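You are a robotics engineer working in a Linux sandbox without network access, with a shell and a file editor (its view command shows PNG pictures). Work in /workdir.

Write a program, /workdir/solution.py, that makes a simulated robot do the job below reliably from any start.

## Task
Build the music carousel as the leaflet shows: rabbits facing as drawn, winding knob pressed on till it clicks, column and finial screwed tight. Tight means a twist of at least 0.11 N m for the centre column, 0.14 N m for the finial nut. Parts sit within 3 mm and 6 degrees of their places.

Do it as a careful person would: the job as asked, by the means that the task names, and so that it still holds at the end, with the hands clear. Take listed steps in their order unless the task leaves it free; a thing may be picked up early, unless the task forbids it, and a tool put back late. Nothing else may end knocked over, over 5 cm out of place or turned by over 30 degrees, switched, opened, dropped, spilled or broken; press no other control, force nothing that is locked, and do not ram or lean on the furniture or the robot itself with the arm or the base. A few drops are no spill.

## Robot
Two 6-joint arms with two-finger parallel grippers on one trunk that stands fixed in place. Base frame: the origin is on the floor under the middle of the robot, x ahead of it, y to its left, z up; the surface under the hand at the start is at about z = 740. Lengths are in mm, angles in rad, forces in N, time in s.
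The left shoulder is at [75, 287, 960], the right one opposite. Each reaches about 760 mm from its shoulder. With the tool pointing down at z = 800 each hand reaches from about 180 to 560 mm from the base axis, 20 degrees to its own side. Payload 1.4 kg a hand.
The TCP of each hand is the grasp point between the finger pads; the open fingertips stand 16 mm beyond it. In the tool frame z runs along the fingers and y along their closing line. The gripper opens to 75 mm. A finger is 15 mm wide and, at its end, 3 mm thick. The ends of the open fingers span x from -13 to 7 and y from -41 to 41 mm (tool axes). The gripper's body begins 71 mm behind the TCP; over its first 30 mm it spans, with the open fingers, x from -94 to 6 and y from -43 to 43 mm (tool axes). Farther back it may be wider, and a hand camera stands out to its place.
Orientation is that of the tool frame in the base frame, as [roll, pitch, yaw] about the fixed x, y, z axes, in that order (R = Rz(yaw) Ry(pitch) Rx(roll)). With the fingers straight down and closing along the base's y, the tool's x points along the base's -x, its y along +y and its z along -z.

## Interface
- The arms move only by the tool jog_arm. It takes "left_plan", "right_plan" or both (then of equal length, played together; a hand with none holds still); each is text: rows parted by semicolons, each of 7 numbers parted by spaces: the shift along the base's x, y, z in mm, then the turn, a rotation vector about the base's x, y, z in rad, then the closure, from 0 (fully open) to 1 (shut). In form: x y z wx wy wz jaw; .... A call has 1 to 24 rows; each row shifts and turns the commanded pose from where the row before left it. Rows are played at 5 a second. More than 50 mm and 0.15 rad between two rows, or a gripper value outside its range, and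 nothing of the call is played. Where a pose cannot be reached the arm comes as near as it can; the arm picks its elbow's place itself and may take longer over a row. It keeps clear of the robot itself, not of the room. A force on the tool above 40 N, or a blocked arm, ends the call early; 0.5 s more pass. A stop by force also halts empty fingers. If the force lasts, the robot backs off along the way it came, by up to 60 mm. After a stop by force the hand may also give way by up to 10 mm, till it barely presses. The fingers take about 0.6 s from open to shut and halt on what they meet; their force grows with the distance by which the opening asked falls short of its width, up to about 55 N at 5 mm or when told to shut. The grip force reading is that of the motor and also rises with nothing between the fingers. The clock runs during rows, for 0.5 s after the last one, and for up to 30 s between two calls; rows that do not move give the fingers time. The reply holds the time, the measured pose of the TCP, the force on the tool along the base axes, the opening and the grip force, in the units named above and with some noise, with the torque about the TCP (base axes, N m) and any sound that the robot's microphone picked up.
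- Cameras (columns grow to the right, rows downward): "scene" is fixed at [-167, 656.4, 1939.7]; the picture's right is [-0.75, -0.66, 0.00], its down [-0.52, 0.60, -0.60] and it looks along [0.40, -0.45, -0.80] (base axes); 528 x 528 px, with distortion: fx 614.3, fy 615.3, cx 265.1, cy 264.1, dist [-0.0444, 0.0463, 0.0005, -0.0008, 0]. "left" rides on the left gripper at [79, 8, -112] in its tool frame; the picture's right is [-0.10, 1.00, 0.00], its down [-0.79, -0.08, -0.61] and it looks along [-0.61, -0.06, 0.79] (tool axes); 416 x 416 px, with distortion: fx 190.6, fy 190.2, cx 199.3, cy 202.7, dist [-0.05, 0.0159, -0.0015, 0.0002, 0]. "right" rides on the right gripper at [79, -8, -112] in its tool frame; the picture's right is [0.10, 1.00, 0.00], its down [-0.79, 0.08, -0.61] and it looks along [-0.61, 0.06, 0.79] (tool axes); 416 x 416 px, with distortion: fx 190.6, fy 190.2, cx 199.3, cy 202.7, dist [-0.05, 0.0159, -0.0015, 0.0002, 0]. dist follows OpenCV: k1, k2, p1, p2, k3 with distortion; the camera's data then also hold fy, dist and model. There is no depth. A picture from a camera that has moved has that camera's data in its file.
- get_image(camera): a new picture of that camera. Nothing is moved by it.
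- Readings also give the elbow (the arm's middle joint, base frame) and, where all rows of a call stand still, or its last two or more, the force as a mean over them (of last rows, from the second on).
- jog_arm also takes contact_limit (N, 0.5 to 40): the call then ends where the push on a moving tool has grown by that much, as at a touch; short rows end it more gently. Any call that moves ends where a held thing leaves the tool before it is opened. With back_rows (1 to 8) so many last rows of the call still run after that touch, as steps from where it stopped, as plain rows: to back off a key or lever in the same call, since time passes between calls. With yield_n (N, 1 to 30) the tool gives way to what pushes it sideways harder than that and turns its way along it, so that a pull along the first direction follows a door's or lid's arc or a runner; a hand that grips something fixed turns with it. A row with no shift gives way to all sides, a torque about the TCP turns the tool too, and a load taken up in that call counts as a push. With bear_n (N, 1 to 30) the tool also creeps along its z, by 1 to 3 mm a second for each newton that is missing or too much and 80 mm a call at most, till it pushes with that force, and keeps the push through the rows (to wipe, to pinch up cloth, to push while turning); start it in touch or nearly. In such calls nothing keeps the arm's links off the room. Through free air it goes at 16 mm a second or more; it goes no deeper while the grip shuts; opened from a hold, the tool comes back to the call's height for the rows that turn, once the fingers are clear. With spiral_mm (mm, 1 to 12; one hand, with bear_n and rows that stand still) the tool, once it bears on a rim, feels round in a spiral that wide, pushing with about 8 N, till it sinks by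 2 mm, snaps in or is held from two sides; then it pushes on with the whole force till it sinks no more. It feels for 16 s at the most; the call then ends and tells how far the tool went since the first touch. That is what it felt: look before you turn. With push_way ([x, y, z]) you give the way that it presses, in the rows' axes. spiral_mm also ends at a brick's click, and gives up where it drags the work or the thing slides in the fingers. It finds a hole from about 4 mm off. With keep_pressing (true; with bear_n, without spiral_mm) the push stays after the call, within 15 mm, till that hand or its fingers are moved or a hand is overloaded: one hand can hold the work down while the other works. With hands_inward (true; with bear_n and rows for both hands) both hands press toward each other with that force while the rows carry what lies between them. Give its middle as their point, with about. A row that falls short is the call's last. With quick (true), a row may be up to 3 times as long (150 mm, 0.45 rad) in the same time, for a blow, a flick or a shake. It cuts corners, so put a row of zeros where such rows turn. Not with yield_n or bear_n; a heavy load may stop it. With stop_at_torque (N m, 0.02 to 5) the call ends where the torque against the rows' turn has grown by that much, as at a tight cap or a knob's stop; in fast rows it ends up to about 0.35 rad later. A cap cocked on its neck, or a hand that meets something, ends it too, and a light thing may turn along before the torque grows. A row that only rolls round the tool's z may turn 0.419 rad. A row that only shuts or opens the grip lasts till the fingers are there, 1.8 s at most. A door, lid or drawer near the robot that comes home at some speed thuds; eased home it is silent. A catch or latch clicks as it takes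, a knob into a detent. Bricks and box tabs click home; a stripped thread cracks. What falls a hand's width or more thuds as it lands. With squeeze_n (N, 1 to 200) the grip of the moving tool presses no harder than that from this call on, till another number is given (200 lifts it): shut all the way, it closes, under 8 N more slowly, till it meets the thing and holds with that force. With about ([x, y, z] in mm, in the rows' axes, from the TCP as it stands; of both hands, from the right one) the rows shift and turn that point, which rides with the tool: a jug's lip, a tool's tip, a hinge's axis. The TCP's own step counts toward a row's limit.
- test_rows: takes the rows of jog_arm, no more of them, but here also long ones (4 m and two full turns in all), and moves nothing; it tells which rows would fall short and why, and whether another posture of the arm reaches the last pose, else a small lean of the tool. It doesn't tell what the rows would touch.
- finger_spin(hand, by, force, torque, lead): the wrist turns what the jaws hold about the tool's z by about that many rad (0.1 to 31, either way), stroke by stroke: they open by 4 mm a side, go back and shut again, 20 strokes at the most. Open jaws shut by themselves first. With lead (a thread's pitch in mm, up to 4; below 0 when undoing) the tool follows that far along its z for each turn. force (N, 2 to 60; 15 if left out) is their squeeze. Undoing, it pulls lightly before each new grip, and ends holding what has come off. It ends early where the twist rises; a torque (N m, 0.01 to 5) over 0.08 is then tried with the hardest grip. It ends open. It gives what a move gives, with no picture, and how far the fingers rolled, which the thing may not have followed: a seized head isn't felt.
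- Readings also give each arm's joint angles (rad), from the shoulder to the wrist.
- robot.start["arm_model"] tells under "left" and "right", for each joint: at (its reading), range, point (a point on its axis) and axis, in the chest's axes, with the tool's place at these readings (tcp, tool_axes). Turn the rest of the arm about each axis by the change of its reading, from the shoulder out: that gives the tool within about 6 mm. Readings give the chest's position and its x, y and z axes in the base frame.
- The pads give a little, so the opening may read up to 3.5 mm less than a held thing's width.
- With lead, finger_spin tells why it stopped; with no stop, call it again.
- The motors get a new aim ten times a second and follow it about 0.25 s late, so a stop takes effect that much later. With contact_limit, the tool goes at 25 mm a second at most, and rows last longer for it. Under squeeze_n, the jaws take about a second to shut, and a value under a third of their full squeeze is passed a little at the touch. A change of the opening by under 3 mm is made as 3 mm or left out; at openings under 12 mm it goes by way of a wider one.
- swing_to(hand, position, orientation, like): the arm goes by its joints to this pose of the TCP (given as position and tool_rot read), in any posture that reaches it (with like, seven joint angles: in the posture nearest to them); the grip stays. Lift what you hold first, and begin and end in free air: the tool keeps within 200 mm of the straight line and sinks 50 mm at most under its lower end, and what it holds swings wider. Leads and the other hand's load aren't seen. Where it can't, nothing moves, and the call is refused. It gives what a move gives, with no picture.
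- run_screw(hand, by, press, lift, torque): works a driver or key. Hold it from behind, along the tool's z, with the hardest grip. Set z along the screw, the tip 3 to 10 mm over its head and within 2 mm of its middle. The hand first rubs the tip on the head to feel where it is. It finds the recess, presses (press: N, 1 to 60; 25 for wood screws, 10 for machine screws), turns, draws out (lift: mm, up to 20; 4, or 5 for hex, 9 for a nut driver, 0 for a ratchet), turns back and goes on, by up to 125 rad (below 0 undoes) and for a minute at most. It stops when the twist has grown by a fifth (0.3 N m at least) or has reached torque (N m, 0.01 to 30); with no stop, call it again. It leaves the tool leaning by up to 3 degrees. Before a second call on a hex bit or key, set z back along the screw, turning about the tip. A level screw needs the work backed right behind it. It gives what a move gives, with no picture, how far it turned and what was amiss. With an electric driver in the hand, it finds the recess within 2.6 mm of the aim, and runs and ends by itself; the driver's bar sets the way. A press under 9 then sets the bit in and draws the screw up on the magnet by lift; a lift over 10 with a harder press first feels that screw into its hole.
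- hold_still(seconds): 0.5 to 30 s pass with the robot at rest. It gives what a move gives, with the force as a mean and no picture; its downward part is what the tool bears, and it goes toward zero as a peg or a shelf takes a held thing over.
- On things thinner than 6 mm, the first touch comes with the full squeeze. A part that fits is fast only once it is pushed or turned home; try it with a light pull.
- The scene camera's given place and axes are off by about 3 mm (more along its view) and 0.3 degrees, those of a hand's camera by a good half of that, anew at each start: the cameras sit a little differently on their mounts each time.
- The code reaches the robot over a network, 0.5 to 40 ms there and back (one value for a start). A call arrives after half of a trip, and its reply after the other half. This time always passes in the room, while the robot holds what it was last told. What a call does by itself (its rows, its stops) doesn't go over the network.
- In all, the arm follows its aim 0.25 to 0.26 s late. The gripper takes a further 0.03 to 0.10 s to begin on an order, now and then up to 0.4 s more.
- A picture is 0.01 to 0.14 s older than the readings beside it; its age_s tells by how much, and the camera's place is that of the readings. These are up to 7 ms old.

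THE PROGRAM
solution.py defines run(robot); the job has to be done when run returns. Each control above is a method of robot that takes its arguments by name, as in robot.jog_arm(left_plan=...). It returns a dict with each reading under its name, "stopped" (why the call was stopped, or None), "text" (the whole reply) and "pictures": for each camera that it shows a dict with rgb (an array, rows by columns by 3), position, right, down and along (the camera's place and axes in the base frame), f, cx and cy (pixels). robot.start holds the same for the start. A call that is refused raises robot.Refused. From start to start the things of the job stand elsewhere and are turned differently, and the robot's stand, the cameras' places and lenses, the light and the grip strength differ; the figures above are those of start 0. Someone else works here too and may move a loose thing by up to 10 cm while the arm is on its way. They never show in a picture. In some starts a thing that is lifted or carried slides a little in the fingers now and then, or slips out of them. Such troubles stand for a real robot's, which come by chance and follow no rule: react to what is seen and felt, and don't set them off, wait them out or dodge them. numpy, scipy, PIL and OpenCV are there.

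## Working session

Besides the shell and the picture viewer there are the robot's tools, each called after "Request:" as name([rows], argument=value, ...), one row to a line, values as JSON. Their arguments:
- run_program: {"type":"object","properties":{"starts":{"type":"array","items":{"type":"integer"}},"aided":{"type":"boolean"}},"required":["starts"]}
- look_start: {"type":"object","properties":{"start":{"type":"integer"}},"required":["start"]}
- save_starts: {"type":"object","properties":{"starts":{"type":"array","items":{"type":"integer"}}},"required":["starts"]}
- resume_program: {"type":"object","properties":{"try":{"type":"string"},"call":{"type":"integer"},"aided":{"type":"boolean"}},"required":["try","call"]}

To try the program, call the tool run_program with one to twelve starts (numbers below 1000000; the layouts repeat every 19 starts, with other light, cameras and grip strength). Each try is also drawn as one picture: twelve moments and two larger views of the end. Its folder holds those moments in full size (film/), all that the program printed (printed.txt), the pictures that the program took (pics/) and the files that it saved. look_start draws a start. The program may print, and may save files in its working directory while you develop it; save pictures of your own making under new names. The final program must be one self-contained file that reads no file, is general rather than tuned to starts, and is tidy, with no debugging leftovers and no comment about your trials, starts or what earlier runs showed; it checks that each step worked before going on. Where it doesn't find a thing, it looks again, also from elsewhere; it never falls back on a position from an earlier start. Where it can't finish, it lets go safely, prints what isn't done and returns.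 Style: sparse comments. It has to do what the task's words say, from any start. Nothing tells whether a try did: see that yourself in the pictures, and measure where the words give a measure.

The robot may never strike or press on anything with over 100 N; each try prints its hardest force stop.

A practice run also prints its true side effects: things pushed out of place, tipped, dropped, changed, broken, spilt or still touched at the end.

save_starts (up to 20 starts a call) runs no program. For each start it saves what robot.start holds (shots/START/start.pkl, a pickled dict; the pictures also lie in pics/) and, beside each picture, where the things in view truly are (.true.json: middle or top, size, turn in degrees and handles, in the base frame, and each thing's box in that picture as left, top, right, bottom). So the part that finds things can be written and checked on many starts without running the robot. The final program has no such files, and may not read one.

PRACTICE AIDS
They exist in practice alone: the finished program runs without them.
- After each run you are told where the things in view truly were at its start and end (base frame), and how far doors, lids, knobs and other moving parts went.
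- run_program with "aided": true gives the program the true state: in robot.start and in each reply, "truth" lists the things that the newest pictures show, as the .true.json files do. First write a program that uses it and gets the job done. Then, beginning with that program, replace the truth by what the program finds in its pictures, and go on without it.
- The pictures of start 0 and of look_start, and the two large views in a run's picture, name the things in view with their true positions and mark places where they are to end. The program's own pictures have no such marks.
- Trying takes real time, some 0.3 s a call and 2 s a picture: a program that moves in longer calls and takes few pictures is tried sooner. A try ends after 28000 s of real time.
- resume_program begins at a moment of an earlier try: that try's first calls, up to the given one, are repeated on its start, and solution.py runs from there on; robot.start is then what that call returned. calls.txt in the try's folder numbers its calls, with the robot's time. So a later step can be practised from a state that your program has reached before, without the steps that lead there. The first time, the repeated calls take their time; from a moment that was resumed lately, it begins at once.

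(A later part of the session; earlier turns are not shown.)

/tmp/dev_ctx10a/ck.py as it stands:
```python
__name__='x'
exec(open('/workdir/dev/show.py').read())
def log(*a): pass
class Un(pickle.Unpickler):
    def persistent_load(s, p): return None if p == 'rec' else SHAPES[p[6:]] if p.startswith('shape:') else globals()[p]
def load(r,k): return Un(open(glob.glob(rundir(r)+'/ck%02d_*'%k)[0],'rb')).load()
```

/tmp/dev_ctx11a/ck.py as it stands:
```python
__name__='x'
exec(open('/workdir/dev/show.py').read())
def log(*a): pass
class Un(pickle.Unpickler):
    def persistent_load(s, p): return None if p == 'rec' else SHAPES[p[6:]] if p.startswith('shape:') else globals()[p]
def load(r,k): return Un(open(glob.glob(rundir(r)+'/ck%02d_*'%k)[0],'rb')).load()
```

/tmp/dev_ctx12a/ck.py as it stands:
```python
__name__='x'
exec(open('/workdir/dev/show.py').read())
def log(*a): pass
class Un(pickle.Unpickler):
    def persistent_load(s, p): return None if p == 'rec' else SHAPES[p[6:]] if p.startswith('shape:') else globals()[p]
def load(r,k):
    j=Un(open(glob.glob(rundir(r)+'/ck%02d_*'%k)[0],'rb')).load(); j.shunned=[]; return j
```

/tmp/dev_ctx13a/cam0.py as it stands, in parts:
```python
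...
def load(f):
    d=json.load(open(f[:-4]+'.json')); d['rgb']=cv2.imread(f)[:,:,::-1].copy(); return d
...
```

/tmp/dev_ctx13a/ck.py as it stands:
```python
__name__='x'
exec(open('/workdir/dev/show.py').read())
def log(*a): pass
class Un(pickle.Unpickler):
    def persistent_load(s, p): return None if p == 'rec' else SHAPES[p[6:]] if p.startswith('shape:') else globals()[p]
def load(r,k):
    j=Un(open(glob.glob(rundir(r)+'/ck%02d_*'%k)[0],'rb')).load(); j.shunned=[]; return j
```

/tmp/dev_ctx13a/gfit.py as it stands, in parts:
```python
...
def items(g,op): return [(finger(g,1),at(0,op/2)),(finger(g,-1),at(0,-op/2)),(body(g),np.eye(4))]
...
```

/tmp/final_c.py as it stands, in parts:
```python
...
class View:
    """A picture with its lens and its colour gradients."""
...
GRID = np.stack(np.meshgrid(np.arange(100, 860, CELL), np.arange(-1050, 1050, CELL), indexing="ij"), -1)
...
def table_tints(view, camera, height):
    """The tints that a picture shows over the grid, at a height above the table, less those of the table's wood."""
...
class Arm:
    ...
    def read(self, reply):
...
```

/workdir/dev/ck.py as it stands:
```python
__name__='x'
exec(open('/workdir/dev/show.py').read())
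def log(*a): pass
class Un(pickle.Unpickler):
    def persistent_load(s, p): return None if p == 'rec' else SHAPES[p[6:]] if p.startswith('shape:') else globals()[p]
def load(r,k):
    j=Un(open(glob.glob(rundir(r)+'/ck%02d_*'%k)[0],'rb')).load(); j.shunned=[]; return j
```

```bash
cd /workdir && sed -n 1480,1980p solution.py
```

```text
        def goal(height=0.0):
            return above(part.pose() @ hold, height)
        outline = apply(part.pose(), part.shape.outline) - goal()[:3, 3]
        clear = outline[np.hypot(*outline.T[:2]) < 50, 2].max() + TIP
        self.ready(arm, part.pose()[:3, 3])
        arm.jaw = 1 - opening_for(part.pose(), width) / 75
        self.travel(arm, goal(clear + 30))
        self.confirm(arm, part)
        if strain(arm, goal(), 10) == np.inf:
            raise Trouble(f"the {part.kind} is out of reach")
        self.settle(arm, lambda: goal(clear + 4), PADS, 3.5, 10)
        self.align(arm, lambda: goal(0.5), PADS, 1.4)
        arm.grip(0, HOLDS[part.kind][3])
        if abs(arm.opening - width + 1) > 3:
            raise Trouble(f"the {part.kind} isn't between the fingers")
        self.world.loosen(part, spread(0.7, tilt=1 if part.kind == "pole" else 0.2, yaw=1))
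        arm.imprint = Imprint(arm.look(), arm.camera.pose(), self.world.things + arm.gripper, part)
        local, planned = inv(arm.pose()) @ part.pose(), inv(hold)
        local = pose(rot(gap(local, planned)[3:] * [0, 1, 0]) @ planned[:3, :3], local[:3, 3])
        local[1, 3] = planned[1, 3]
        self.origins[part] = Thing("seat", part.parent, part.local)
        self.world.put(part, arm, local, np.array([0.3, 0.2, 0.3, 0.5 * DEG, 0.8 * DEG, 1.0 * DEG]), PADS)
        arm.held, arm.width = part, arm.opening

    def release(self, arm, parent, local, sigma):
        arm.relax()
        part, arm.held = arm.held, None
        self.world.put(part, parent, local, sigma)
        arm.grip(opening_after(part.kind, arm.opening))

    def draw_case(self, case):
        """Slides the case, by a wall, to where the hands can stand upright over it."""
        T, trays = case.pose(), self.bodies[1:]
        outline = case.shape.outline[::3] * [1, 1, 0] + [0, 0, 8]

        def effort(p):
            far = [min(max(norm((tray.pose()[:3, 3] - base_of(arm))[:2]) - 450, 0) ** 2 / 4
                       + max(norm(p - base_of(arm)[:2]) - 385, 0) ** 2 for arm in self.arms) for tray in trays]
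            return far[0] + 2 * far[1] + 3 * norm(p - T[:2, 3])
        spots = [np.array([x, y]) for x in np.arange(335, 470, 15) for y in T[1, 3] + np.arange(-120, 121, 10)]
        for spot in sorted(spots, key=effort):
            if effort(spot) > effort(T[:2, 3]) - 1500:
                return
            if all(self.world.clearance(apply(at(*(spot + u * (T[:2, 3] - spot)), TABLE, yaw_of(T)), outline)
                                        + [0, 0, 2], [case]) > 9 for u in (0, 0.2, 0.4, 0.6)):
                break
        goal = Thing("seat", None, at(*spot, TABLE, yaw_of(T)))
        way = self.choose(case, T, [goal], 40)
        arm, hold = way.arm, way.hold
        if not arm:
            raise Trouble("the case is out of reach")
        self.take(case, way)
        arm.touching = True
        arm.line(goal.pose() @ hold, 12)
        beyond = np.clip(gap(goal.pose() @ hold, arm.pose())[:2], -25, 25)
        arm.line(at(*beyond) @ goal.pose() @ hold, 8)
        self.set_down_case(arm)
        arm.line(above(arm.pose(), 70), 14)
        self.look(arm)

    def set_down_case(self, arm):
        T = upright(self.case.pose())
        T[2, 3] = TABLE
        self.release(arm, None, T, spread(4, yaw=3))

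    # -------- fitting a part

    def unsettle(self, base):
        """Allows for the play of what takes a part. The turntable turns and rocks at a touch."""
        if base:
            self.world.loosen(base, spread(0.2, 0.1, 1, 1.8) if base.kind == "turntable" else spread(0.12, yaw=0.07))

    def lift(self, arm):
        """Lifts what a hand has taken. A part that lies under something is first drawn out."""
        part, start = arm.held, arm.pose()
        if not lies(part.pose()):
            return arm.line(above(start, 22), 6)
        P = apply(part.pose(), part.shape.outline)
        shifts = [np.array([r * np.cos(a), r * np.sin(a), 0]) for r in (8, 16, 26) for a in np.arange(12) * np.pi / 6]
        free = (d for d in [np.zeros(3)] + shifts
                if all(self.world.clearance(P + d + [0, 0, h], [part]) > 0.15 * norm(d) for h in (6, 10, 15, 22)))
        start = at(*next(free, np.zeros(3))) @ start
        arm.line(above(start, 1), 4)
        arm.line(above(start, 20), 5)
        if gap(arm.pose(), start)[2] < 9:
            self.release(arm, None, part.pose(), spread(2, 2, 2, 4))
            raise Trouble(f"the {part.kind} is caught")

    def hover(self, arm, seat, height):
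        self.travel(arm, above(seat.pose() @ inv(arm.held.local), height))
        self.look(arm)

    def rehearse(self, way, height):
        """Views the case with the empty hand from where the deck, which will hide it, is to be held."""
        self.ready(way.arm, way.seat.pose()[:3, 3])
        self.travel(way.arm, above(way.seat.pose() @ way.hold, height))
        self.world.loosen(self.case, spread(2, yaw=1.5))
        self.look(way.arm)

    def carry(self, part, way, entry):
        arm, seat = way.arm, way.seat
        self.take(part, way)
        self.lift(arm)
        self.look(arm)
        self.world.loosen(part, CREEP, PADS)
        self.unsettle(seat.parent)
        self.world.loosen(self.case, spread(0.5, yaw=0.3))
        self.hover(arm, seat, entry + 20)

    def insert(self, arm, seat, entry, down):
        """Lowers the held part into its seat. Where it catches, it is jiggled, or lifted and aimed anew.
        A pole isn't jiggled, as it swings in the fingers; after a touch it is viewed against its tray."""
        part, pole = arm.held, arm.held.kind == "pole"
        nose = (*HOLDS[part.kind][1], 0)
        level, arm.clicked = entry, False

        def goal(height, x=0.0, y=0.0, turn=0.0):
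            heading = at(yaw=heading_of(arm.pose()))
            shift = at(*apply(heading, [x, y, height]))
            return shift @ seat.pose() @ at(*nose) @ at(yaw=turn * DEG) @ inv(at(*nose)) @ inv(part.local)

        def miss():
            return apply(part.pose(), nose) - apply(seat.pose(), nose)
        for tries, aim in enumerate(AIMS):
            point, deep = apply(part.local, nose), max(level - 10, -1.5)
            self.align(arm, lambda: goal(level + 4, *aim), point, 0.9)
            arm.line(goal(deep, *aim), 1.7, point)
            caught = miss()[2] > max(level - 4, down / 2)
            if caught and not pole:
                arm.touching, deep = True, max(miss()[2] - 6, -4)
                arm.follow([(arm.solve(goal(deep, 3 * np.cos(a), 3 * np.sin(a)), point), np.zeros(6))
                            for a in np.arange(12) * np.pi / 4] + [(arm.solve(goal(deep), point), np.zeros(6))])
                arm.touching = False
            if deep > -1.5 and miss()[2] < level - 3.5:
                arm.line(goal(-1.5), 4, point, push=1)
            self.world.loosen(part, SWING if caught and pole else CREEP, PADS)
            self.unsettle(seat.parent)
            self.look(arm)
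            if miss()[2] < down + min(0.4 * tries, 1.2) and norm(miss()[:2]) < 4:
                return
            level = min(miss()[2] + 2, entry) if down < miss()[2] and norm(miss()[:2]) < 4 else entry
            self.world.loosen(part, SWING if pole else SLIDE / 4, PADS)
            self.unsettle(seat.parent)
            arm.line(above(arm.pose(), level + 4 - miss()[2]), 4, point)
            if pole and seat.parent.kind == "turntable":
                self.hover(arm, self.origins[part], 32)
            if part.kind in ("pole", "deck") and level > entry - 8:
                level = entry
                self.hover(arm, seat, entry + 20)
        raise Trouble(f"the {part.kind} doesn't go in")

    def press_home(self, arm):
        T, point = arm.pose(), arm.held.local[:3, 3]
        arm.grip(0, 60)
        arm.touching = True
        for force in (9, 15, 21, 26, 30, 33):
            if not arm.clicked:
                arm.line(T, 2, point, push=force, rest=2)
        arm.relax()

    def straighten(self, arm, table):
        """Turns the turntable back square with the case, by the pole that is held in it."""
        turn = yaw_of(table.local)
        if abs(turn) > 2.5 * DEG:
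            pivot, arm.touching = at(*table.pose()[:3, 3]), True
            arm.line(pivot @ at(yaw=-turn) @ inv(pivot) @ arm.pose(), 1.5)
            self.world.put(table, table.parent, at(*table.local[:3, 3], turn / 3), spread(0.3, 0.3, 1, 2.5))
            self.look(arm)

    def leave(self, arm, seat, down):
        """Lets go, and checks that the part has stayed in its seat."""
        part, local = arm.held, upright(seat.local)
        self.release(arm, seat.parent, local, spread(0.5, down / 2, 1.5, 2.5))
        arm.line(above(arm.pose(), 45), 9)
        self.unsettle(seat.parent)
        view = self.look(arm)
        if part.seen < 0.5:
            self.travel(arm, self.beside(arm, part))
            view = self.look(arm)
        if part.seen < 0.5:
            self.world.recheck(view, arm.camera, arm.gripper, part, spread(2.5, 4, 6, 8), 1.5, 0.5)
        off = gap(part.local, local)
        if not shows(view, arm, part):
            raise Trouble(f"the {part.kind} has left its seat")
        ray = unit(part.pose()[:3, 3] - arm.camera.pose()[:3, 3]) @ seat.parent.pose()[:3, :3]
        if off[2] > down + 0.5 or norm(np.cross(off[:3], ray)) > 3.5 or lean(part.local) > 7 * DEG:
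            raise Trouble(f"the {part.kind} isn't down in its seat")
        if part.kind == "turntable" and abs(off[5]) > 4 * DEG:
            raise Trouble("the turntable is turned")
        self.world.put(part, seat.parent, local, spread(0.5, 0.4, 1.5 if part.kind == "pole" else 0.5, 2.5))
        self.world.observe(view, arm.camera, [part], arm.gripper)

    def mount(self, part, parent, local):
        entry, down = ENTRIES[part.kind]
        seats = turned(parent, local, 30 if part.kind in FREE_TURNING else 360)
        if lies(part.pose()) and part.kind not in ("knob", "finial"):
            self.stand_up(part)
        way = self.plan(part, seats, entry + 20)
        if part.kind == "deck":
            self.rehearse(way, entry + 20)
        self.carry(part, way, entry)
        self.insert(way.arm, way.seat, entry, down)
        if part.kind == "knob":
            self.press_home(way.arm)
        if part.kind == "pole":
            self.straighten(way.arm, parent)
        self.leave(way.arm, way.seat, down)
        if part.kind == "knob" and not way.arm.clicked:
            raise Trouble("the knob hasn't clicked")

    def screw_on(self, part, parent, local):
        now = inv(parent.pose()) @ part.pose()
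        off = now[:3, 3] - local[:3, 3]
        if norm(off[:2]) < 2.5 and -9 < off[2] < 2.5 and lean(now) < 7 * DEG:
            self.world.put(part, parent, above(local, off[2]), spread(0.5, 1, 0.5))
        else:
            self.mount(part, parent, local)
        self.tighten(part)

    def tighten(self, part):
        """Turns a part clockwise, stroke by stroke, till the fingers slip on it at more than the twist asked for."""
        width, floor = HOLDS[part.kind][0], {"column": 50, "finial": 3.5}[part.kind]
        arm = self.nearest(part.pose()[:3, 3])
        self.ready(arm, part.pose()[:3, 3])
        heading = np.arctan2(*(part.pose()[:3, 3] - base_of(arm))[1::-1])
        squeeze, idle = 30, None

        def grasp(turn, height=0.0):
            return pose(tool_axes(heading - turn, 0), apply(part.pose(), [0, 0, floor + TIP + height]))

        def stroke(a, b, push=0.0):
            load = np.array([0, 0, -push, 0, 0, 0])
            turns = np.linspace(a, b, int(abs(b - a) / 0.143) + 2)[1:]
            return [(reach(arm.hand, grasp(turn), PADS), load) for turn in turns]
        arm.jaw = 1 - (width + 14) / 75
        self.travel(arm, grasp(-1.65, 45))
        for _ in range(20):
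            self.align(arm, lambda: grasp(-1.65), PADS, 1.3, 2)
            arm.grip(0, squeeze)
            if abs(arm.opening - width + 1) > 3:
                raise Trouble(f"the {part.kind} isn't between the fingers")
            arm.touching, turn = True, -1.65
            while turn < 1.3:
                free = arm.follow(stroke(turn, 1.6, 1), 1, stop_at_torque=0.17)
                turn = wrap(heading - heading_of(arm.pose()))
                if idle is None:
                    idle = np.clip(arm.twist(), 0.03, 0.08)
                if free and arm.reply[arm.hand + "_moment"][2] < idle + 0.08:
                    break
                for _ in range(4):
                    arm.follow(stroke(turn, turn + 0.05) + stroke(turn + 0.05, turn + 0.1))
                    turn, twist = turn + 0.1, arm.twist()
                    if twist > idle + 0.02 + 1.15 * TIGHT[part.kind]:
                        arm.relax()
                        arm.grip(width + 14)
                        arm.line(above(arm.pose(), 45), 9)
                        self.world.loosen(self.case, spread(2, yaw=3))
                        self.look(arm)
                        return
                    if twist < idle + 0.05:
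                        break
                    squeeze += 9
                    arm.grip(0, squeeze)
            arm.relax()
            arm.grip(width + 14)
            self.world.loosen(part, spread(0.1, 0.7, 0.3))
            arm.follow(stroke(turn, -1.65))
        raise Trouble(f"the {part.kind} doesn't come tight")

    # -------- putting things right

    def free_spots(self, part):
        """The free pieces of the trays, the handiest first."""
        disc = np.array([(u * np.cos(a), u * np.sin(a), 12) for a in np.arange(16) * np.pi / 8
                         for u in np.linspace(5, part.shape.ball[1] + 8, 5)])
        spots = [(tray, at(x, y, 5)) for tray in self.bodies[1:] for x in range(-100, 101, 25)
                 for y in range(-90, 91, 30)]

        def effort(tray, spot):
            places = (tray.pose() @ spot)[:3, 3], part.pose()[:3, 3]
            return min(sum(norm((place - base_of(arm))[:2]) for place in places) for arm in self.arms)
        found = []
        for tray, spot in sorted(spots, key=lambda s: effort(*s)):
            if (all(other is not tray or norm(U - spot) > 60 for other, U in found) and len(found) < 5
                    and self.world.clearance(apply(tray.pose() @ spot, disc), [part]) > 5):
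                found.append((tray, spot))
        return found

    def stands(self, part):
        """Where a part can be stood upright: in an empty cup, or on a free piece of a tray. For a rabbit the
        gripper may have to reach below it, which it can at the deck's edge."""
        spots = [(tray, at(x, y, 5)) for tray in self.bodies[1:] for kind, x, y in LAYOUT[tray.kind]
                 if kind == part.kind and self.world.clearance(apply(tray.pose(), [[x, y, 25]]), [part]) > 3]
        if part.kind not in ("tree", "pole"):
            spots = self.free_spots(part)
        if part.kind == "rabbit":
            spots += [(self.parts["deck"][0], at(x, y, 14)) for x, y in DECK_EDGE]
        return [seat for base, spot in spots for seat in turned(base, spot, 30)]

    def stand_up(self, part):
        stands = self.stands(part)
        if part.kind == "pole":
            ends = [part.pose(), part.pose() @ pose(rot([np.pi, 0, 0]), 2 * part.shape.ball[0])]
            T = min(ends, key=lambda T: self.choose(part, T, stands, 30).cost)
            self.world.rest(part, T, spread(1, 1, 1, 2))
        self.put_by(part, self.plan(part, stands, 30))

    def plan(self, part, seats, rise):
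        """The way to carry a part to one of the seats. Where that helps, the part is first put down turned."""
        direct = self.choose(part, part.pose(), seats, rise)
        best, T = Way(direct.cost - 4), pose(flat(part.pose()[:3, :3]), np.zeros(3))
        T[:3, 3] = -np.r_[apply(T, part.shape.ball[0])[:2], apply(T, part.shape.outline)[:, 2].min()]
        for tray, spot in self.free_spots(part) if direct.cost > 14 else ():
            for stand in turned(tray, spot, 30):
                stand.local = stand.local @ T
                first = self.choose(part, part.pose(), [stand], 30)
                if first.cost < best.cost:
                    total = first.cost + self.choose(part, stand.pose(), seats, rise).cost
                    best = first._replace(cost=total) if total < best.cost else best
            if best.cost < 18:
                break
        if best.arm:
            self.put_by(part, best)
            direct = self.choose(part, part.pose(), seats, rise)
        if not direct.arm:
            raise Trouble(f"there is no way to carry the {part.kind}")
        return direct

    def put_by(self, part, way):
        """Puts a part down on the way. A place where that fails is shunned from then on."""
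        self.carry(part, way, 12)
        self.shunned.append(way.seat.pose()[:3, 3])
        self.insert(way.arm, way.seat, 13, 5)
        self.shunned.pop()
        self.set_free(way.arm, way.seat)
        way.arm.line(above(way.arm.pose(), 45), 9)
        if not self.sighted(part, [part.pose()]):
            raise Trouble(f"the {part.kind} hasn't stayed where it was put")

    def set_free(self, arm, seat):
        self.release(arm, seat.parent, seat.local, spread(2, 0.5, 1, 4))

    def back_off(self, arm):
        """Lifts a hand away. What it still holds goes back to where it came from."""
        arm.touching = False
        if arm.held is self.case:
            self.set_down_case(arm)
        elif arm.held:
            arm.line(above(arm.pose(), 15), 5)
            origin = self.origins[arm.held]
            self.hover(arm, origin, 32)
            try:
                self.insert(arm, origin, 13, 5)
            finally:
                if arm.held:
                    self.set_free(arm, origin)
        elif arm.jaw == 1:
            arm.grip(arm.opening + 10)
        if self.world.clearance(apply(arm.pose(), gripper_points(arm.opening))) < 30:
            arm.line(above(arm.pose(), 50), 9)

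    def sighted(self, part, guesses):
        """Views the place of the first guess from three sides, and tells whether the part was found there."""
        was, (middle, radius), comparisons = part.pose(), part.shape.ball, []
        spot = apply(guesses[0], middle)
        arm = self.nearest(spot)
        self.world.put(part, None, guesses[0], np.zeros(6))
        self.ready(arm, spot)
        self.open_wide(arm)
        for turn in (0.85, 0, -0.85):
            self.travel(arm, self.viewpoint(arm, spot, turn, 0, spot[2] + 35 + max(0.9 * radius, 25)))
            comparisons.append(Comparison(self.look(arm, part), arm, part))
        guesses = guesses + [T for c in comparisons for T in c.guesses(guesses[:1])]
        T = identify(self.world, part, comparisons, [T for T in guesses if norm(apply(T, middle) - spot) < 45])
        if T is None:
            self.world.put(part, None, was, np.zeros(6))
        else:
            self.world.rest(part, T, spread(1, 1, 1, 2))
        return T is not None

    def seek(self, part):
        """Looks for a part: where it was last and where it came from, then farther and farther off."""
        places = [part.pose(), self.origins.get(part, part).pose()]
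        ys = [body.pose()[1, 3] for body in self.bodies]
        left, right = max(ys) + 190, min(ys) - 190
        near = [T[:3, 3] for T in places]
        far = [np.array([x, y, TABLE]) for x in (290, 430, 560) for y in np.arange(right + 60, left - 30, 150)]
        far = sorted((spot for spot in far if abs(spot[1]) < self.ends[self.nearest(spot).hand] - 100),
                     key=lambda spot: sum(norm(spot - place) for place in near))
        self.world.put(part, None, at(), np.zeros(6))
        middle, refuted = part.shape.ball[0], []
        for turn, spot in [(turn, spot) for turn in (0, 0.7) for spot in near] + [(0, spot) for spot in far]:
            arm = self.nearest(spot)
            for _ in range(3):
                self.ready(arm, spot)
                self.open_wide(arm)
                self.travel(arm, self.viewpoint(arm, spot, turn, 0, 900))
                view = self.look(arm)
                guesses = [T for T in Comparison(view, arm, part).guesses(places)
                           if right < T[1, 3] < left and all(norm(apply(T, middle) - p) > 25 for p in refuted)]
                if not guesses:
                    break
                if self.sighted(part, guesses):
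                    return
                refuted.append(apply(guesses[0], middle))
        self.world.put(part, None, places[0], np.zeros(6))
        raise Trouble(f"the {part.kind} can't be found")

    def undone(self, case):
        """Views the carousel from three sides, and gives the steps of the figures that are no longer on it."""
        spot, found = case.pose()[:3, 3], {}
        arm = self.nearest(spot)
        self.ready(arm, spot)
        self.open_wide(arm)
        for turn in (0.85, 0, -0.85):
            self.travel(arm, self.viewpoint(arm, spot, turn, 0, 910))
            view = self.look(arm)
            for part in self.parts["tree"] + self.parts["rabbit"] + self.parts["pole"]:
                if part.shown > 12:
                    found[part] = found.get(part) or shows(view, arm, part)
        return [step for step in self.steps() if not found.get(step[1], True)]

    def recover(self, part):
        """Frees the hands, and finds the case, the trays and the part anew."""
        for arm in self.arms:
            self.back_off(arm)
        view = self.overview()
        for body in self.bodies:
            self.world.observe(view, self.scene, self.world.family(body))
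            shown, seen = self.world.matched(body)
            if seen < 0.4 * shown + 10:
                self.find(body, view, [])
        if part is not self.case:
            self.seek(part)

    def attempt(self, step, part, *place):
        for tries in range(8):
            try:
                if tries:
                    self.recover(part)
                return step(part, *place)
            except Exception:
                if tries == 7:
                    raise

    def withdraw(self):
        """Puts back what a hand holds, or else lets go of it where it is, and takes the hands away."""
        for arm in self.lowest_first():
            for move in (self.back_off, self.let_go, self.park):
                try:
                    move(arm)
                except Exception as trouble:
                    print(f"While the hands were being freed: {trouble}.")

    def let_go(self, arm):
        if arm.held:
            room = self.world.clearance(apply(arm.held.pose(), arm.held.shape.outline), [arm.held])
            arm.line(above(arm.pose(), -max(room - 3, 0)), 4)
            self.release(arm, None, arm.held.pose(), np.zeros(6))
            arm.line(above(arm.pose(), 50), 9)

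    def steps(self):
        P = self.parts
        case, deck, table, canopy = self.case, P["deck"][0], P["turntable"][0], P["canopy"][0]
        yield self.draw_case, case
        yield self.mount, P["movement"][0], case, at(*SHAFT, 8)
        yield self.mount, P["large gear"][0], case, at(*SPINDLE, 26)
        yield self.mount, P["small gear"][0], case, at(*PIN, 26)
        yield self.mount, deck, case, at(0, 0, 38)
        for tree, place in zip(P["tree"], TREES):
            yield self.mount, tree, deck, at(*place, 11)
        yield self.mount, P["knob"][0], deck, at(*SHAFT, 14)
        yield self.mount, table, deck, at(*SPINDLE, 22)
        yield self.screw_on, P["column"][0], deck, at(*SPINDLE, 44)
        for rabbit, saddle in zip(P["rabbit"], SADDLES):
            yield self.mount, rabbit, table, saddle @ pose(rot([4 * DEG, 0, 0]), [0, 0, 6])
        for pole, socket in zip(P["pole"], SOCKETS):
            yield self.mount, pole, table, socket @ at(z=6)
        yield self.mount, canopy, deck, at(*SPINDLE, 92, 3 * DEG)  # the finial drags it back as it comes tight
        yield self.screw_on, P["finial"][0], canopy, at(z=41.5)


def run(robot):
    job = Job(robot)
    steps, inspected = list(job.steps()), False
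    try:
        job.survey()
        while steps:
            if steps[0][1].kind == "canopy" and not inspected:
                steps, inspected = job.attempt(job.undone, job.case) + steps, True
            job.attempt(*steps[0])
            steps.pop(0)
        job.overview()
        print("The carousel is built.")
    except Exception as trouble:
        print(f"Stopped: {trouble}. Not done: {', '.join(part.kind for _, part, *_ in steps) or 'parking'}.")
        job.withdraw()
```

```bash
cd /workdir && cat dev/cy.py; cat dev/build.py; cat dev/fp.py; ls runs/039_start176 | head; ls runs/039_start176/pics | sed -n 1,5p
```

```text
exec(open('/workdir/dev/ck.py').read())
def phase(v,cam,T,items):
    a=np.arange(0,360,2.5)*DEG; out=[]
    P=np.array([(r*np.cos(x),r*np.sin(x),10.8+13.8*(60-r)/48.8) for r in (30,38,46,54) for x in a]); A=np.tile(a,4)
    C=apply(inv(cam)@T,P); uv=v.project(C); ok=v.inside(uv)
    far,_,who=trace(items,cam,unit(C)); ok&=far>np.linalg.norm(C,axis=1)-3
    if ok.sum()<150: return None
    t=tints(sample(v.rgb,uv))[ok,0]; t-=t.mean()
    return np.angle((t*np.exp(8j*A[ok])).sum())/8/DEG
for d in sorted(glob.glob('/workdir/runs/%s*'%sys.argv[1])):
    ck={int(f.split('/ck')[1][:2]):int(f[:-4].split('_')[-1]) for f in glob.glob(d+'/ck*')}
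    if 19 not in ck: continue
    calls={c[0]:c for c in stream(d+'/calls.pkl') if c[0]>ck[18] and c[1]=='get_image'}
    obs={o[0]:o for o in stream(d+'/obs.pkl') if o[0] in calls and o[1]!='scene'}; line=[]
    for n,(_,hand,_,cam,st,_) in sorted(obs.items()):
        if hand not in calls[n][3]['pictures']: continue
        th={k:T for k,T,_,_ in st['things']}; T=th['canopy']; v=View(picture(calls[n][3]['pictures'][hand]))
        items=[(SHAPES[k],U) for k,U,_,_ in st['things']]+gripper(hand,st['arms'][hand])
        p=phase(v,cam,T,items)
        if p is None: continue
        on=norm((T-th['turntable'])[:2,3])<10
        ref=yaw_of(th['turntable'] if on else th['top tray'])
        line.append(('' if on else 't')+('|' if n>ck[19] else '')+'%.0f'%wrap(p+(yaw_of(T)-ref)/DEG,45))
    print(d[-3:],' '.join(line))
# build.py [last=K] [from=RUN:STEP] [extra=file] | final
import sys,glob,re
a=dict(x.split('=',1) if '=' in x else (x,1) for x in sys.argv[1:]); cfg={}
src=''.join(open(f).read() for f in sorted(glob.glob('/workdir/dev/p[0-9]_*.py')))
if 'last' in a: cfg['last']=int(a['last'])
if 'extra' in a: cfg['extra']=open(a['extra']).read()
if 'pre' in a: cfg['pre']=open(a['pre']).read()
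if 'from' in a:
    r,k=a['from'].split(':'); f=glob.glob('/workdir/runs/%s*/ck%02d_*.pkl'%(r,int(k)))[0]
    cfg.update(ck=f,first=int(k),call=int(f[:-4].split('_')[-1])); print('resume',f.split('/')[-2],'call',cfg['call'])
if 'drop' in a: cfg['drop']=a['drop']
if 'call' in a: cfg['call']=int(a['call'])
if 'first' in a: cfg['first']=int(a['first'])
if 'final' in a:
    import ast
    drop=set()
    for n in ast.walk(ast.parse(src)):
        if isinstance(n,ast.Expr) and isinstance(n.value,ast.Call) and getattr(n.value.func,'id','')=='log': drop|=set(range(n.lineno,n.end_lineno+1))
    src=''.join(l for i,l in enumerate(src.splitlines(True),1) if i not in drop)
    src=re.sub(r'\n{4,}','\n\n\n',src)
else: src+=open('/workdir/dev/devhook.py').read().replace('@CFG@',repr(cfg))
compile(src,'s','exec'); open('/workdir/solution.py','w').write(src)
# fp.py RUNDIR n0 n1 [cols size]: pictures of a final-build run by call number
import cv2,glob,numpy as np,json,sys
d=glob.glob('/workdir/runs/'+sys.argv[1]+'*')[0]+'/'; n0,n1=int(sys.argv[2]),int(sys.argv[3]); cols,size=(int(x) for x in (sys.argv[4:6] or (6,250)))
fs=sorted((f for f in glob.glob(d+'pics/*.png') if not f.split('/')[-1].startswith('000')),key=lambda f:int(f.split('/')[-1].split('_')[0]))
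gets=[int(l.split()[0]) for l in open(d+'calls.txt') if 'get_image' in l]
ims=[]
for f,g in zip(fs,gets):
    if not n0<=g<=n1: continue
    a=cv2.imread(f)
    if 'scene' not in f: a=a[::-1,::-1][60:416,30:386]
    a=cv2.resize(a,(size,size)); p=json.load(open(f[:-4]+'.json'))['position']
    cv2.putText(a,str(g)+' '+str(np.round(p).astype(int)),(4,16),0,0.45,(0,255,255),1); ims.append(a)
while len(ims)%cols: ims.append(ims[0]*0)
cv2.imwrite('/workdir/v/a.png',np.vstack([np.hstack(ims[i:i+cols]) for i in range(0,len(ims),cols)]))
calls.txt
film
film.png
pics
printed.txt
solution.py
000_left.json
000_left.png
000_right.json
000_right.png
000_scene.json
```

```bash
cd /workdir && cat dev/replay.py; ls dev; ls runs/039_start169; head -c 1500 runs/039_start169/printed.txt
```

```text
# replay helper: run the job from a checkpoint against the recorded replies
exec(open('/workdir/dev/ck.py').read())
class Fake:
    Refused=RuntimeError
    def __init__(s,d,n): s.calls=iter([c for c in stream(d+'/calls.pkl') if c[0]>n]); s.n=n
    def __getattr__(s,name):
        def call(**kw):
            c=next(s.calls); s.n=c[0]; assert c[1]==name,(c[0],c[1],name)
            r=dict(c[3])
            if r.get('pictures'): r['pictures']={k:picture(p) for k,p in r['pictures'].items()}
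            return r
        return call
def resume(r,k):
    j=load(r,k); d=rundir(r); n=int(glob.glob(d+'/ck%02d_*'%k)[0][:-4].split('_')[-1]); j.robot=Fake(d,n)
    for a in j.arms: a.robot=j.robot
    step,*args=list(j.steps())[k]
    return j,step,args
L
ba.py
ba1.pkl
ba2.pkl
ba3.pkl
base0.py
build.py
cam0.py
ck.py
crop.py
cs.py
cy.py
devhook.py
df.py
df2.py
ed.py
fc.py
final_039.txt
fp.py
gfit.py
gfit2.py
grip.pkl
hh.py
hi.py
hr.py
ht.py
ht2.py
idt.py
ins.py
jq.py
kd.py
kf.py
kg.py
kin.pkl
kr.py
kx.py
lag.py
lib.py
lib0.py
mf.py
mont.py
ms.py
mv.py
op.py
p0_head.py
p1_shape.py
p2_parts.py
p3_view.py
p4_kin.py
p5_world.py
p6_find.py
p7_arm.py
p8_job.py
p9_run.py
pi.py
pl.py
pm.py
rb.py
rect.py
refine.py
replay.py
rp.py
sb.py
shd.py
show.py
sk.py
sl.py
te.py
tr.py
tt.py
calls.txt
film
film.png
pics
printed.txt
solution.py
The carousel is built.
```

```bash
cd /workdir && python dev/fp.py 039_start176 560 612 6 260 && cat dev/devhook.py && cat dev/ck.py
```

```text
# ================= dev only
import pickle, time, sys, os, traceback
np.set_printoptions(precision=2, suppress=True, linewidth=220)
CFG = @CFG@
class Rec:
    def __init__(s, r):
        s.r, s.start, s.n, s.f, s.t0, s.t = r, r.start, CFG.get('call', 0), open('calls.pkl', 'wb'), time.time(), 0
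        s.Refused = r.Refused
        pickle.dump((0, 'start', {}, r.start, None), s.f)
    def __getattr__(s, name):
        if name.startswith('__'): raise AttributeError(name)
        def call(**kw):
            if name == 'jog_arm' and CFG.get('drop') and JOB:
                for a in JOB[0].arms:
                    key, p = a.hand + '_plan', a.held
                    if key in kw and p and p.kind != 'case' and DROP.get(id(p), 0) is not None and (CFG['drop'] == 'all' or p.kind.split()[-1] in CFG['drop']):
                        rows = kw[key].split(';'); k = DROP.setdefault(id(p), int(RNG.integers(4, 13)))
                        DROP[id(p)] -= len(rows)
                        if k < len(rows):
                            DROP[id(p)] = None; log('DROPPING', p.kind, 'row', k, 'of', len(rows), p.pose()[:3, 3])
                            rows[k:] = [r.rsplit(' ', 1)[0] + ' %.3f' % (1 - (a.width + 12) / 75) for r in rows[k:]]
                            rest, rows = rows[k + 4:], rows[:k + 4]
                            call(**dict(kw, **{key: ';'.join(rows)}))
                            if len(rows) - k < 4: call(**{key: ';'.join(['0 0 0 0 0 0 %.3f' % (1 - (a.width + 12) / 75)] * 3)})
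                            rep = call(**{key: ';'.join(['0 0 %d 0 0 0 %.3f' % (8, 1 - (a.width + 12) / 75)] * 5 + ['0 0 0 0 0 0 1'] * 5)})
                            return dict(rep, stopped='the held thing left the tool')
            s.n += 1
            rep = getattr(s.r, name)(**kw)
            s.t = rep.get('time_s', s.t)
            slim = dict(rep)
            if slim.get('pictures'):
                slim['pictures'] = {k: dict(p, rgb=cv2.imencode('.png', np.asarray(p['rgb'], np.uint8))[1]) for k, p in rep['pictures'].items()}
            cmd = {a.hand: (a.command, a.lead) for a in JOB[0].arms} if JOB else None
            pickle.dump((s.n, name, kw, slim, cmd), s.f); s.f.flush()
            odd = [l for l in rep['text'].split('\n') if l and not l.startswith(('left_', 'right_', 'chest', 'time_s')) and 'joints allow' not in l and 'head pan' not in l]
            if name != 'get_image' and (rep.get('stopped') or odd): log('>>', name, rep.get('stopped'), odd)
            return rep
        return call
DROP, RNG = {}, np.random.default_rng()
JOB, REC, LOGF = [], [], open('log.txt', 'w')
def log(*a):
    print('[%d %.0fs]' % (REC[0].n, REC[0].t), *[round(float(x), 2) if isinstance(x, (float, np.floating)) else x for x in a], flush=True, file=LOGF)
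def state():
    j = JOB[0]
    return dict(things=[(t.kind, t.pose(), t.seen, t.shown) for t in j.world.things],
                arms={a.hand: dict(q=a.q, errors=a.errors, play=a.play, cam=a.camera.pose(), tool=a.pose(), mount=a.camera.local, opening=a.opening, held=j.world.things.index(a.held) if a.held else None) for a in j.arms})
_observe = World.observe
OBS = []
def _obs(self, view, camera, wanted, screens=()):
    before = camera.pose(); t0 = time.time()
    r = _observe(self, view, camera, wanted, screens)
    if JOB:
        if not OBS: OBS.append(open('obs.pkl', 'wb'))
        pickle.dump((REC[0].n, getattr(camera.parent, 'hand', 'scene'), before, camera.pose(), state(), time.time() - t0), OBS[0]); OBS[0].flush()
    return r
World.observe = _obs
_recheck = World.recheck
def _rech(self, view, camera, *a):
    r = _recheck(self, view, camera, *a)
    pickle.dump((REC[0].n, getattr(camera.parent, 'hand', 'scene'), camera.pose(), camera.pose(), state(), 0), OBS[0]); OBS[0].flush()
    return r
World.recheck = _rech
class Pk(pickle.Pickler):
    def persistent_id(s, o):
        if isinstance(o, Rec): return 'rec'
        if isinstance(o, type) and o.__name__ in ('Job', 'Arm', 'World', 'Thing', 'Shape', 'View', 'Imprint'): return o.__name__
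        for k, v in SHAPES.items():
            if o is v: return 'shape:' + k
class Un(pickle.Unpickler):
    def persistent_load(s, p): return REC[0] if p == 'rec' else SHAPES[p[6:]] if p.startswith('shape:') else globals()[p]
def checkpoint(k):
    with open('ck%02d_%d.pkl' % (k, REC[0].n), 'wb') as f: Pk(f).dump(JOB[0])
def run(robot):
    REC.append(Rec(robot))
    try:
        if 'ck' in CFG:
            job = Un(open(CFG['ck'], 'rb')).load(); JOB.append(job)
            for a in job.arms: a.width = getattr(a, 'width', 0)
            job.origins = getattr(job, 'origins', {}); job.shunned = []
        else:
            job = Job(REC[0]); JOB.append(job); job.survey()
        if CFG.get('pre'): exec(CFG['pre'], dict(globals(), job=job))
        for k, (step, *args) in enumerate(job.steps()):
            if k < CFG.get('first', 0): continue
            if k > CFG.get('last', 99): break
            checkpoint(k); log('==== step', k, step.__name__, getattr(args[0], 'kind', '') if args else '', 'real %.0f' % (time.time() - REC[0].t0))
            if k == 18:
                for s in job.attempt(job.undone, job.case): log('REDO', s[1].kind); print('redo', s[1].kind); job.attempt(*s)
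            try: job.attempt(step, *args)
            except Trouble as t:
                if not (CFG.get('drop') and args[0].kind in ('tree', 'knob', 'rabbit', 'pole')): raise
                log('GIVEN UP', t); print('given up', t); checkpoint(50 + k)
                for a in job.arms: job.back_off(a)
        checkpoint(k + (k <= CFG.get('last', 99)))
        if k == 19: job.overview()
        if CFG.get('extra'): exec(CFG['extra'], dict(globals(), job=job)); checkpoint(99)
    except Exception:
        print(traceback.format_exc().splitlines()[-1][:90]); log(traceback.format_exc())
        if JOB:
            checkpoint(98)
            for c in ('scene', 'left', 'right'): REC[0].get_image(camera=c)
    log('end real %.0f' % (time.time() - REC[0].t0))
__name__='x'
exec(open('/workdir/dev/show.py').read())
def log(*a): pass
class Un(pickle.Unpickler):
    def persistent_load(s, p): return None if p == 'rec' else SHAPES[p[6:]] if p.startswith('shape:') else globals()[p]
def load(r,k):
    j=Un(open(glob.glob(rundir(r)+'/ck%02d_*'%k)[0],'rb')).load(); j.shunned=[]; return j
```

View /workdir/v/a.png

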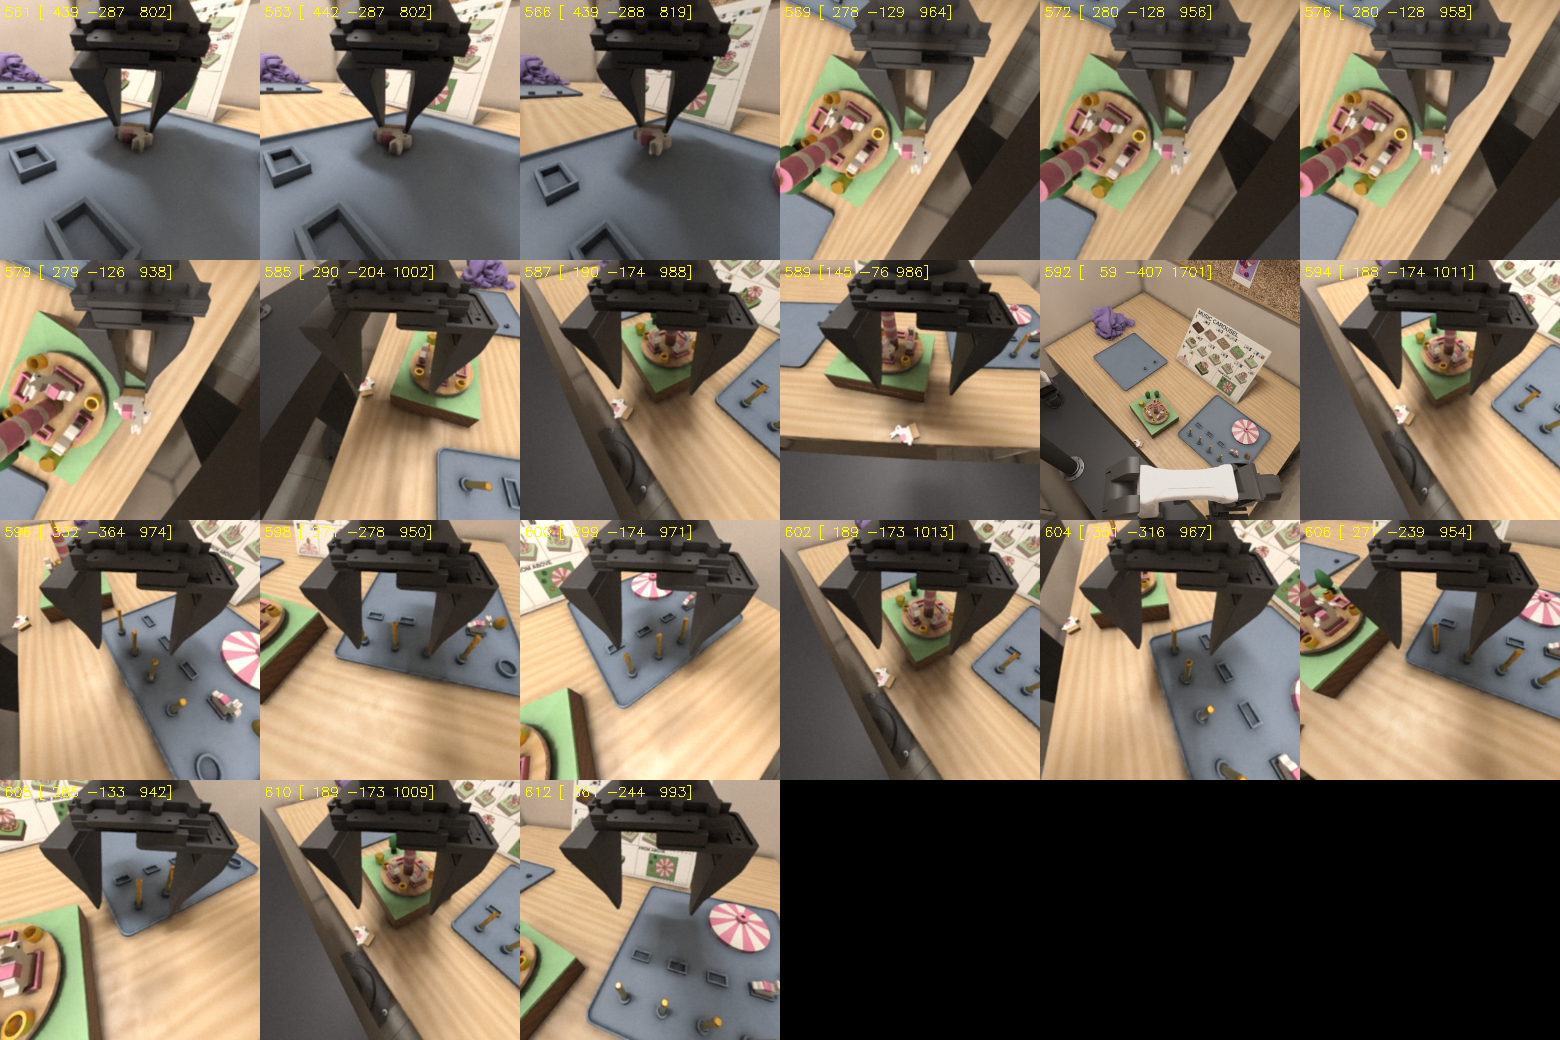

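```bash
cd /workdir && for d in runs/03[1-8]_*; do if [ -f $d/log.txt ]; then s=$(grep -c "slipped out" $d/log.txt); if [ $s -gt 0 ]; then echo "$d: $(grep -o 'the [a-z ]* has slipped out' $d/log.txt | sort | uniq -c | tr -s ' ' | tr '\n' ';') | $(head -c 100 $d/printed.txt | head -1) | $(tail -1 $d/log.txt)"; fi; fi; done; grep -n "log(" dev/p8_job.py | head -60; sed -n 575,584p runs/039_start176/calls.txt | cut -c1-260
```

```text
runs/031_start119:  1 the rabbit has slipped out; | <run_path>.Trouble: the pole can't be found | [1443 3023s] end real 5133
runs/031_start120:  1 the rabbit has slipped out; |  | [1012 1716s] end real 3601
runs/031_start121:  1 the rabbit has slipped out; |  | [821 1371s] end real 3050
runs/031_start122:  1 the deck has slipped out; 1 the tree has slipped out; |  | [1207 2287s] end real 4383
runs/032_start119:  1 the rabbit has slipped out; |  | [830 1538s] end real 1362
runs/033_start133:  1 the deck has slipped out; | <run_path>.Trouble: the deck doesn't go in | [1077 2055s] end real 3539
runs/033_start135:  1 the canopy has slipped out; 1 the column has slipped out; |  | [791 1304s] end real 2411
runs/033_start144:  1 the canopy has slipped out; |  | [856 1369s] end real 2633
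runs/033_start145:  1 the knob has slipped out; | <run_path>.Trouble: the left arm was stopped: out of reach | [201 264s] end real 377
runs/034_start133:  1 the large gear has slipped out; |  | [192 320s] end real 503
runs/035_start153:  1 the pole has slipped out; |  | [811 1346s] end real 2595
runs/035_start156:  1 the canopy has slipped out; 1 the pole has slipped out; 1 the turntable has slipped out; |  | [923 1560s] end real 3052
runs/035_start168:  1 the small gear has slipped out; |  | [779 1250s] end real 2434
runs/038_start166:  1 the turntable has slipped out; |  | [883 1452s] end real 2798
runs/038_start175:  1 the canopy has slipped out; 1 the movement has slipped out; 1 the pole has slipped out; |  | [989 1575s] end real 2884
177:            log("  settle", miss)
189:            log("align", miss)
203:                log("poor", body.kind, shown, seen)
216:        log("ends", self.ends)
227:        log("located", body.kind, body.local[:2, 3], yaw_of(body.local) / DEG, shown, seen)
316:        log("seen", part.kind, part.seen, part.shown, Comparison(view, arm, part).presence(part.pose()))
344:        log("grip", arm.opening, width, gap(local, planned) * [1, 1, 1, 57, 57, 57], part.seen)
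373:        log("spot", spot)
387:        log("case", case.pose()[:3, 3], yaw_of(case.pose()) / DEG, case.seen)
430:        log("way", part.kind, way.cost, arm.hand, *[np.r_[np.arcsin((T @ way.hold)[2, 0]) / -DEG, joints(arm.hand, T @ way.hold)].round(1)
435:        log("held", part.seen, part.shown, gap(part.local, inv(way.hold)) * [1, 1, 1, 57, 57, 57], arm.opening)
440:        log("held", part.seen, part.shown, gap(part.local, inv(way.hold)) * [1, 1, 1, 57, 57, 57], arm.opening)
460:            log("entered", miss(), "level", level)
467:                log("jiggled", miss())
473:            log("down", miss(), part.seen, seat.parent and (gap(seat.parent.local, at())[3:] / DEG, round(float(seat.parent.seen), 2)))
494:                log("press", force, gap(arm.pose(), T)[:3], arm.force())
505:            log("straightened", turn / DEG, yaw_of(table.local) / DEG)
515:            log("aside", part.seen, part.shown, Comparison(view, arm, part).presence(part.pose()))
521:        log("placed", part.kind, off * [1, 1, 1, 57, 57, 57], part.seen, part.shown, Comparison(view, arm, part).presence(part.pose()))
579:            log("stroke", arm.opening, part.local[:3, 3], part.seen)
586:                log("turned", turn, free, arm.reply[arm.hand + "_moment"], (arm.pose() - grasp(turn))[:3, 3])
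589:                    log("idle", idle)
595:                    log("twist", twist, squeeze, arm.reply[arm.hand + "_grasp_force"])
602:                        log("tight", part.local[:3, 3], part.seen)
719:        log("sighted", part.kind, T is not None and (apply(T, middle), lean(T) / DEG))
746:                log("guesses", [(apply(T, middle).round(), round(lean(T) / DEG)) for T in guesses[:3]])
767:            log("inspect", [(p.kind[0], round(p.shown), round(float(p.seen), 2), bool(found.get(p, 1))) for p in found])
778:            log("check", body.kind, shown, seen)
791:                log("TROUBLE", sys.exc_info()[1], "" if sys.exc_info()[0] is Trouble else traceback.format_exc())
575 945.4 s jog_arm
576 945.4 s get_image
577 949.0 s jog_arm
578 950.0 s jog_arm
579 950.0 s get_image
580 952.1 s jog_arm
581 953.2 s jog_arm
582 955.1 s jog_arm
583 960.6 s jog_arm
584 963.9 s jog_arm
```

Request:
save_starts(starts=[176])

```text
shots/176: start.pkl, pics/000_scene.true.json, pics/000_right.true.json, pics/000_left.true.json
```

```bash
cd /workdir && cat dev/show.py | head -50; cat runs/039_start176/pics/$(ls runs/039_start176/pics | grep json | sed -n 10p); ls shots | wc -l; ls shots | head -30 | tr '\n' ' '
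```

```text
# show.py RUN scale cols crop(0/1) n n n-m ... : pictures with the fitted model drawn in
exec(open('/workdir/dev/lib.py').read())
def stream(f):
    with open(f,'rb') as h:
        while True:
            try: yield pickle.load(h)
            except Exception: return
def rundir(r): return sorted(glob.glob('/workdir/runs/%s*'%r))[0]
def picture(p): return p if np.ndim(p['rgb'])==3 else dict(p,rgb=cv2.imdecode(p['rgb'],1))
def gripper(hand,a):
    s=SIDE[hand]; return [(finger_shape(k,k!=s),a['tool']@at(0,k*a['opening']/2)) for k in (-1,1)]+[(palm_shape(s),a['tool'])]
if __name__=='__main__':
    d=rundir(sys.argv[1]); sc=float(sys.argv[2]); cols=int(sys.argv[3]); crop=int(sys.argv[4]); want=set()
    for x in sys.argv[5:]: want|=set(range(int(x.split('-')[0]),int(x.split('-')[-1])+1))
    calls={c[0]:c for c in stream(d+'/calls.pkl') if c[0] in want}; obs={o[0]:o for o in stream(d+'/obs.pkl') if o[0] in want and o[1] in calls[o[0]][3].get('pictures',{})}; ims=[]
    for n in sorted(obs):
        _,hand,before,cam,st,dt=obs[n]; v=View(picture(calls[n][3]['pictures'][hand]))
        items=[(SHAPES[k],T) for k,T,_,_ in st['things']]; m=len(items)
        if hand!='scene': items+=gripper(hand,st['arms'][hand])
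        e=Edges(v,cam,items,range(m),3); off,w=e.match(v,e.uv,2)
        if os.environ.get('RAW'): e=e.subset(np.arange(0)); w=off=np.zeros(0)
        a=overlay(v,e,w=w*(np.abs(off)<1.1),sc=sc,flip=hand!='scene')
        if hand=='scene': a=cv2.resize(a,(int(416*sc),)*2)
        if crop: a=a[int(160*sc):int(360*sc),int(115*sc):int(315*sc)].copy() if hand!='left' else a[int(160*sc):int(360*sc),int(100*sc):int(300*sc)].copy()
        cv2.putText(a,str(n),(4,16),0,0.55,(0,255,255),2); ims.append(a)
    cv2.imwrite('/workdir/v/a.png',tile(ims,cols)); print(sorted(obs))
{"position": [446.6, 139.2, 853.9], "right": [0.3887, 0.9201, 0.0478], "down": [0.4304, -0.2272, 0.8736], "along": [0.8146, -0.3191, -0.4844], "f": 190.6, "cx": 199.3, "cy": 202.7, "fy": 190.2, "dist": [-0.05, 0.0159, -0.0015, 0.0002, 0], "model": "radial", "age_s": 0.046}95
0 1 10 100 1000 1001 1004 101 1015 1019 102 1020 1023 103 1034 1038 1039 104 1042 105 1053 1057 1058 106 1061 107 1072 1076 1077 108 
```

```bash
cd /workdir && cat dev/lib.py | head -20 && cat > dev/ne.py <<'EOF'
exec(open('/workdir/dev/lib.py').read())
out=[]
for s in sorted(glob.glob('/workdir/shots/*/start.pkl'),key=lambda f:int(f.split('/')[-2]))[:60]:
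    st=pickle.load(open(s,'rb')); r=[]
    for k,p in st['pictures'].items():
        v=View(p); t=table_tints(v,v.given,0)[:,np.abs(GRID[0,:,1]+150)<330]
        wood=((np.abs(t-(-0.03,0.07,-0.1))<(0.11,0.18,0.6)).all(-1)&(t[...,0]-t[...,1]>-0.13)).sum(1)/np.maximum((t[...,0]<8).sum(1),30)
        x=GRID[:,0,0]; r.append(int(x[wood>0.35].min(initial=999)))
    out.append((int(s.split('/')[-2]),r))
print(list(st['pictures']),out)
EOF
python dev/ne.py
```

```text
import pickle,sys,json,time,glob,os
for f in sorted(glob.glob('/workdir/dev/p[0-9]_*.py')): exec(compile(open(f).read(),f,'exec'))
np.set_printoptions(precision=2, suppress=True, linewidth=200)
exec(open('/workdir/dev/lib0.py').read().split('linewidth=200)')[1])
def truth(s):
    th={}
    for f in glob.glob(f'/workdir/shots/{s}/pics/*.true.json'):
        for t in json.load(open(f))['things']: th.setdefault(t['name'],t)
    return th
['scene', 'right', 'left'] [(0, [188, 192, 192]), (1, [200, 184, 200]), (2, [200, 192, 196]), (3, [196, 212, 180]), (4, [196, 176, 192]), (5, [188, 208, 184]), (6, [200, 192, 204]), (7, [192, 188, 196]), (8, [260, 224, 156]), (9, [204, 204, 192]), (10, [200, 196, 200]), (11, [196, 216, 196]), (12, [232, 192, 148]), (13, [180, 212, 156]), (14, [196, 208, 204]), (15, [200, 212, 192]), (16, [188, 184, 152]), (17, [192, 212, 208]), (18, [200, 180, 196]), (27, [168, 224, 160]), (31, [172, 164, 152]), (32, [196, 148, 156]), (35, [168, 188, 152]), (46, [336, 216, 148]), (50, [164, 188, 148]), (51, [176, 204, 152]), (54, [228, 188, 148]), (65, [160, 212, 152]), (69, [200, 184, 152]), (70, [188, 208, 160]), (73, [188, 188, 152]), (84, [180, 220, 148]), (88, [172, 196, 152]), (89, [188, 216, 152]), (92, [164, 188, 148]), (100, [196, 208, 184]), (101, [200, 192, 200]), (102, [196, 188, 196]),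 (103, [536, 212, 156]), (104, [200, 204, 192]), (105, [188, 200, 192]), (106, [196, 208, 196]), (107, [276, 188, 152]), (108, [188, 208, 156]), (109, [192, 204, 204]), (110, [192, 208, 224]), (111, [168, 188, 148]), (112, [196, 224, 176]), (113, [192, 188, 204]), (114, [196, 192, 196]), (115, [192, 184, 200]), (116, [192, 188, 196]), (117, [192, 208, 184]), (118, [200, 188, 192]), (176, [200, 204, 200]), (958, [172, 224, 152]), (962, [188, 192, 148]), (963, [172, 212, 152]), (966, [340, 172, 152]), (977, [184, 999, 152])]
```

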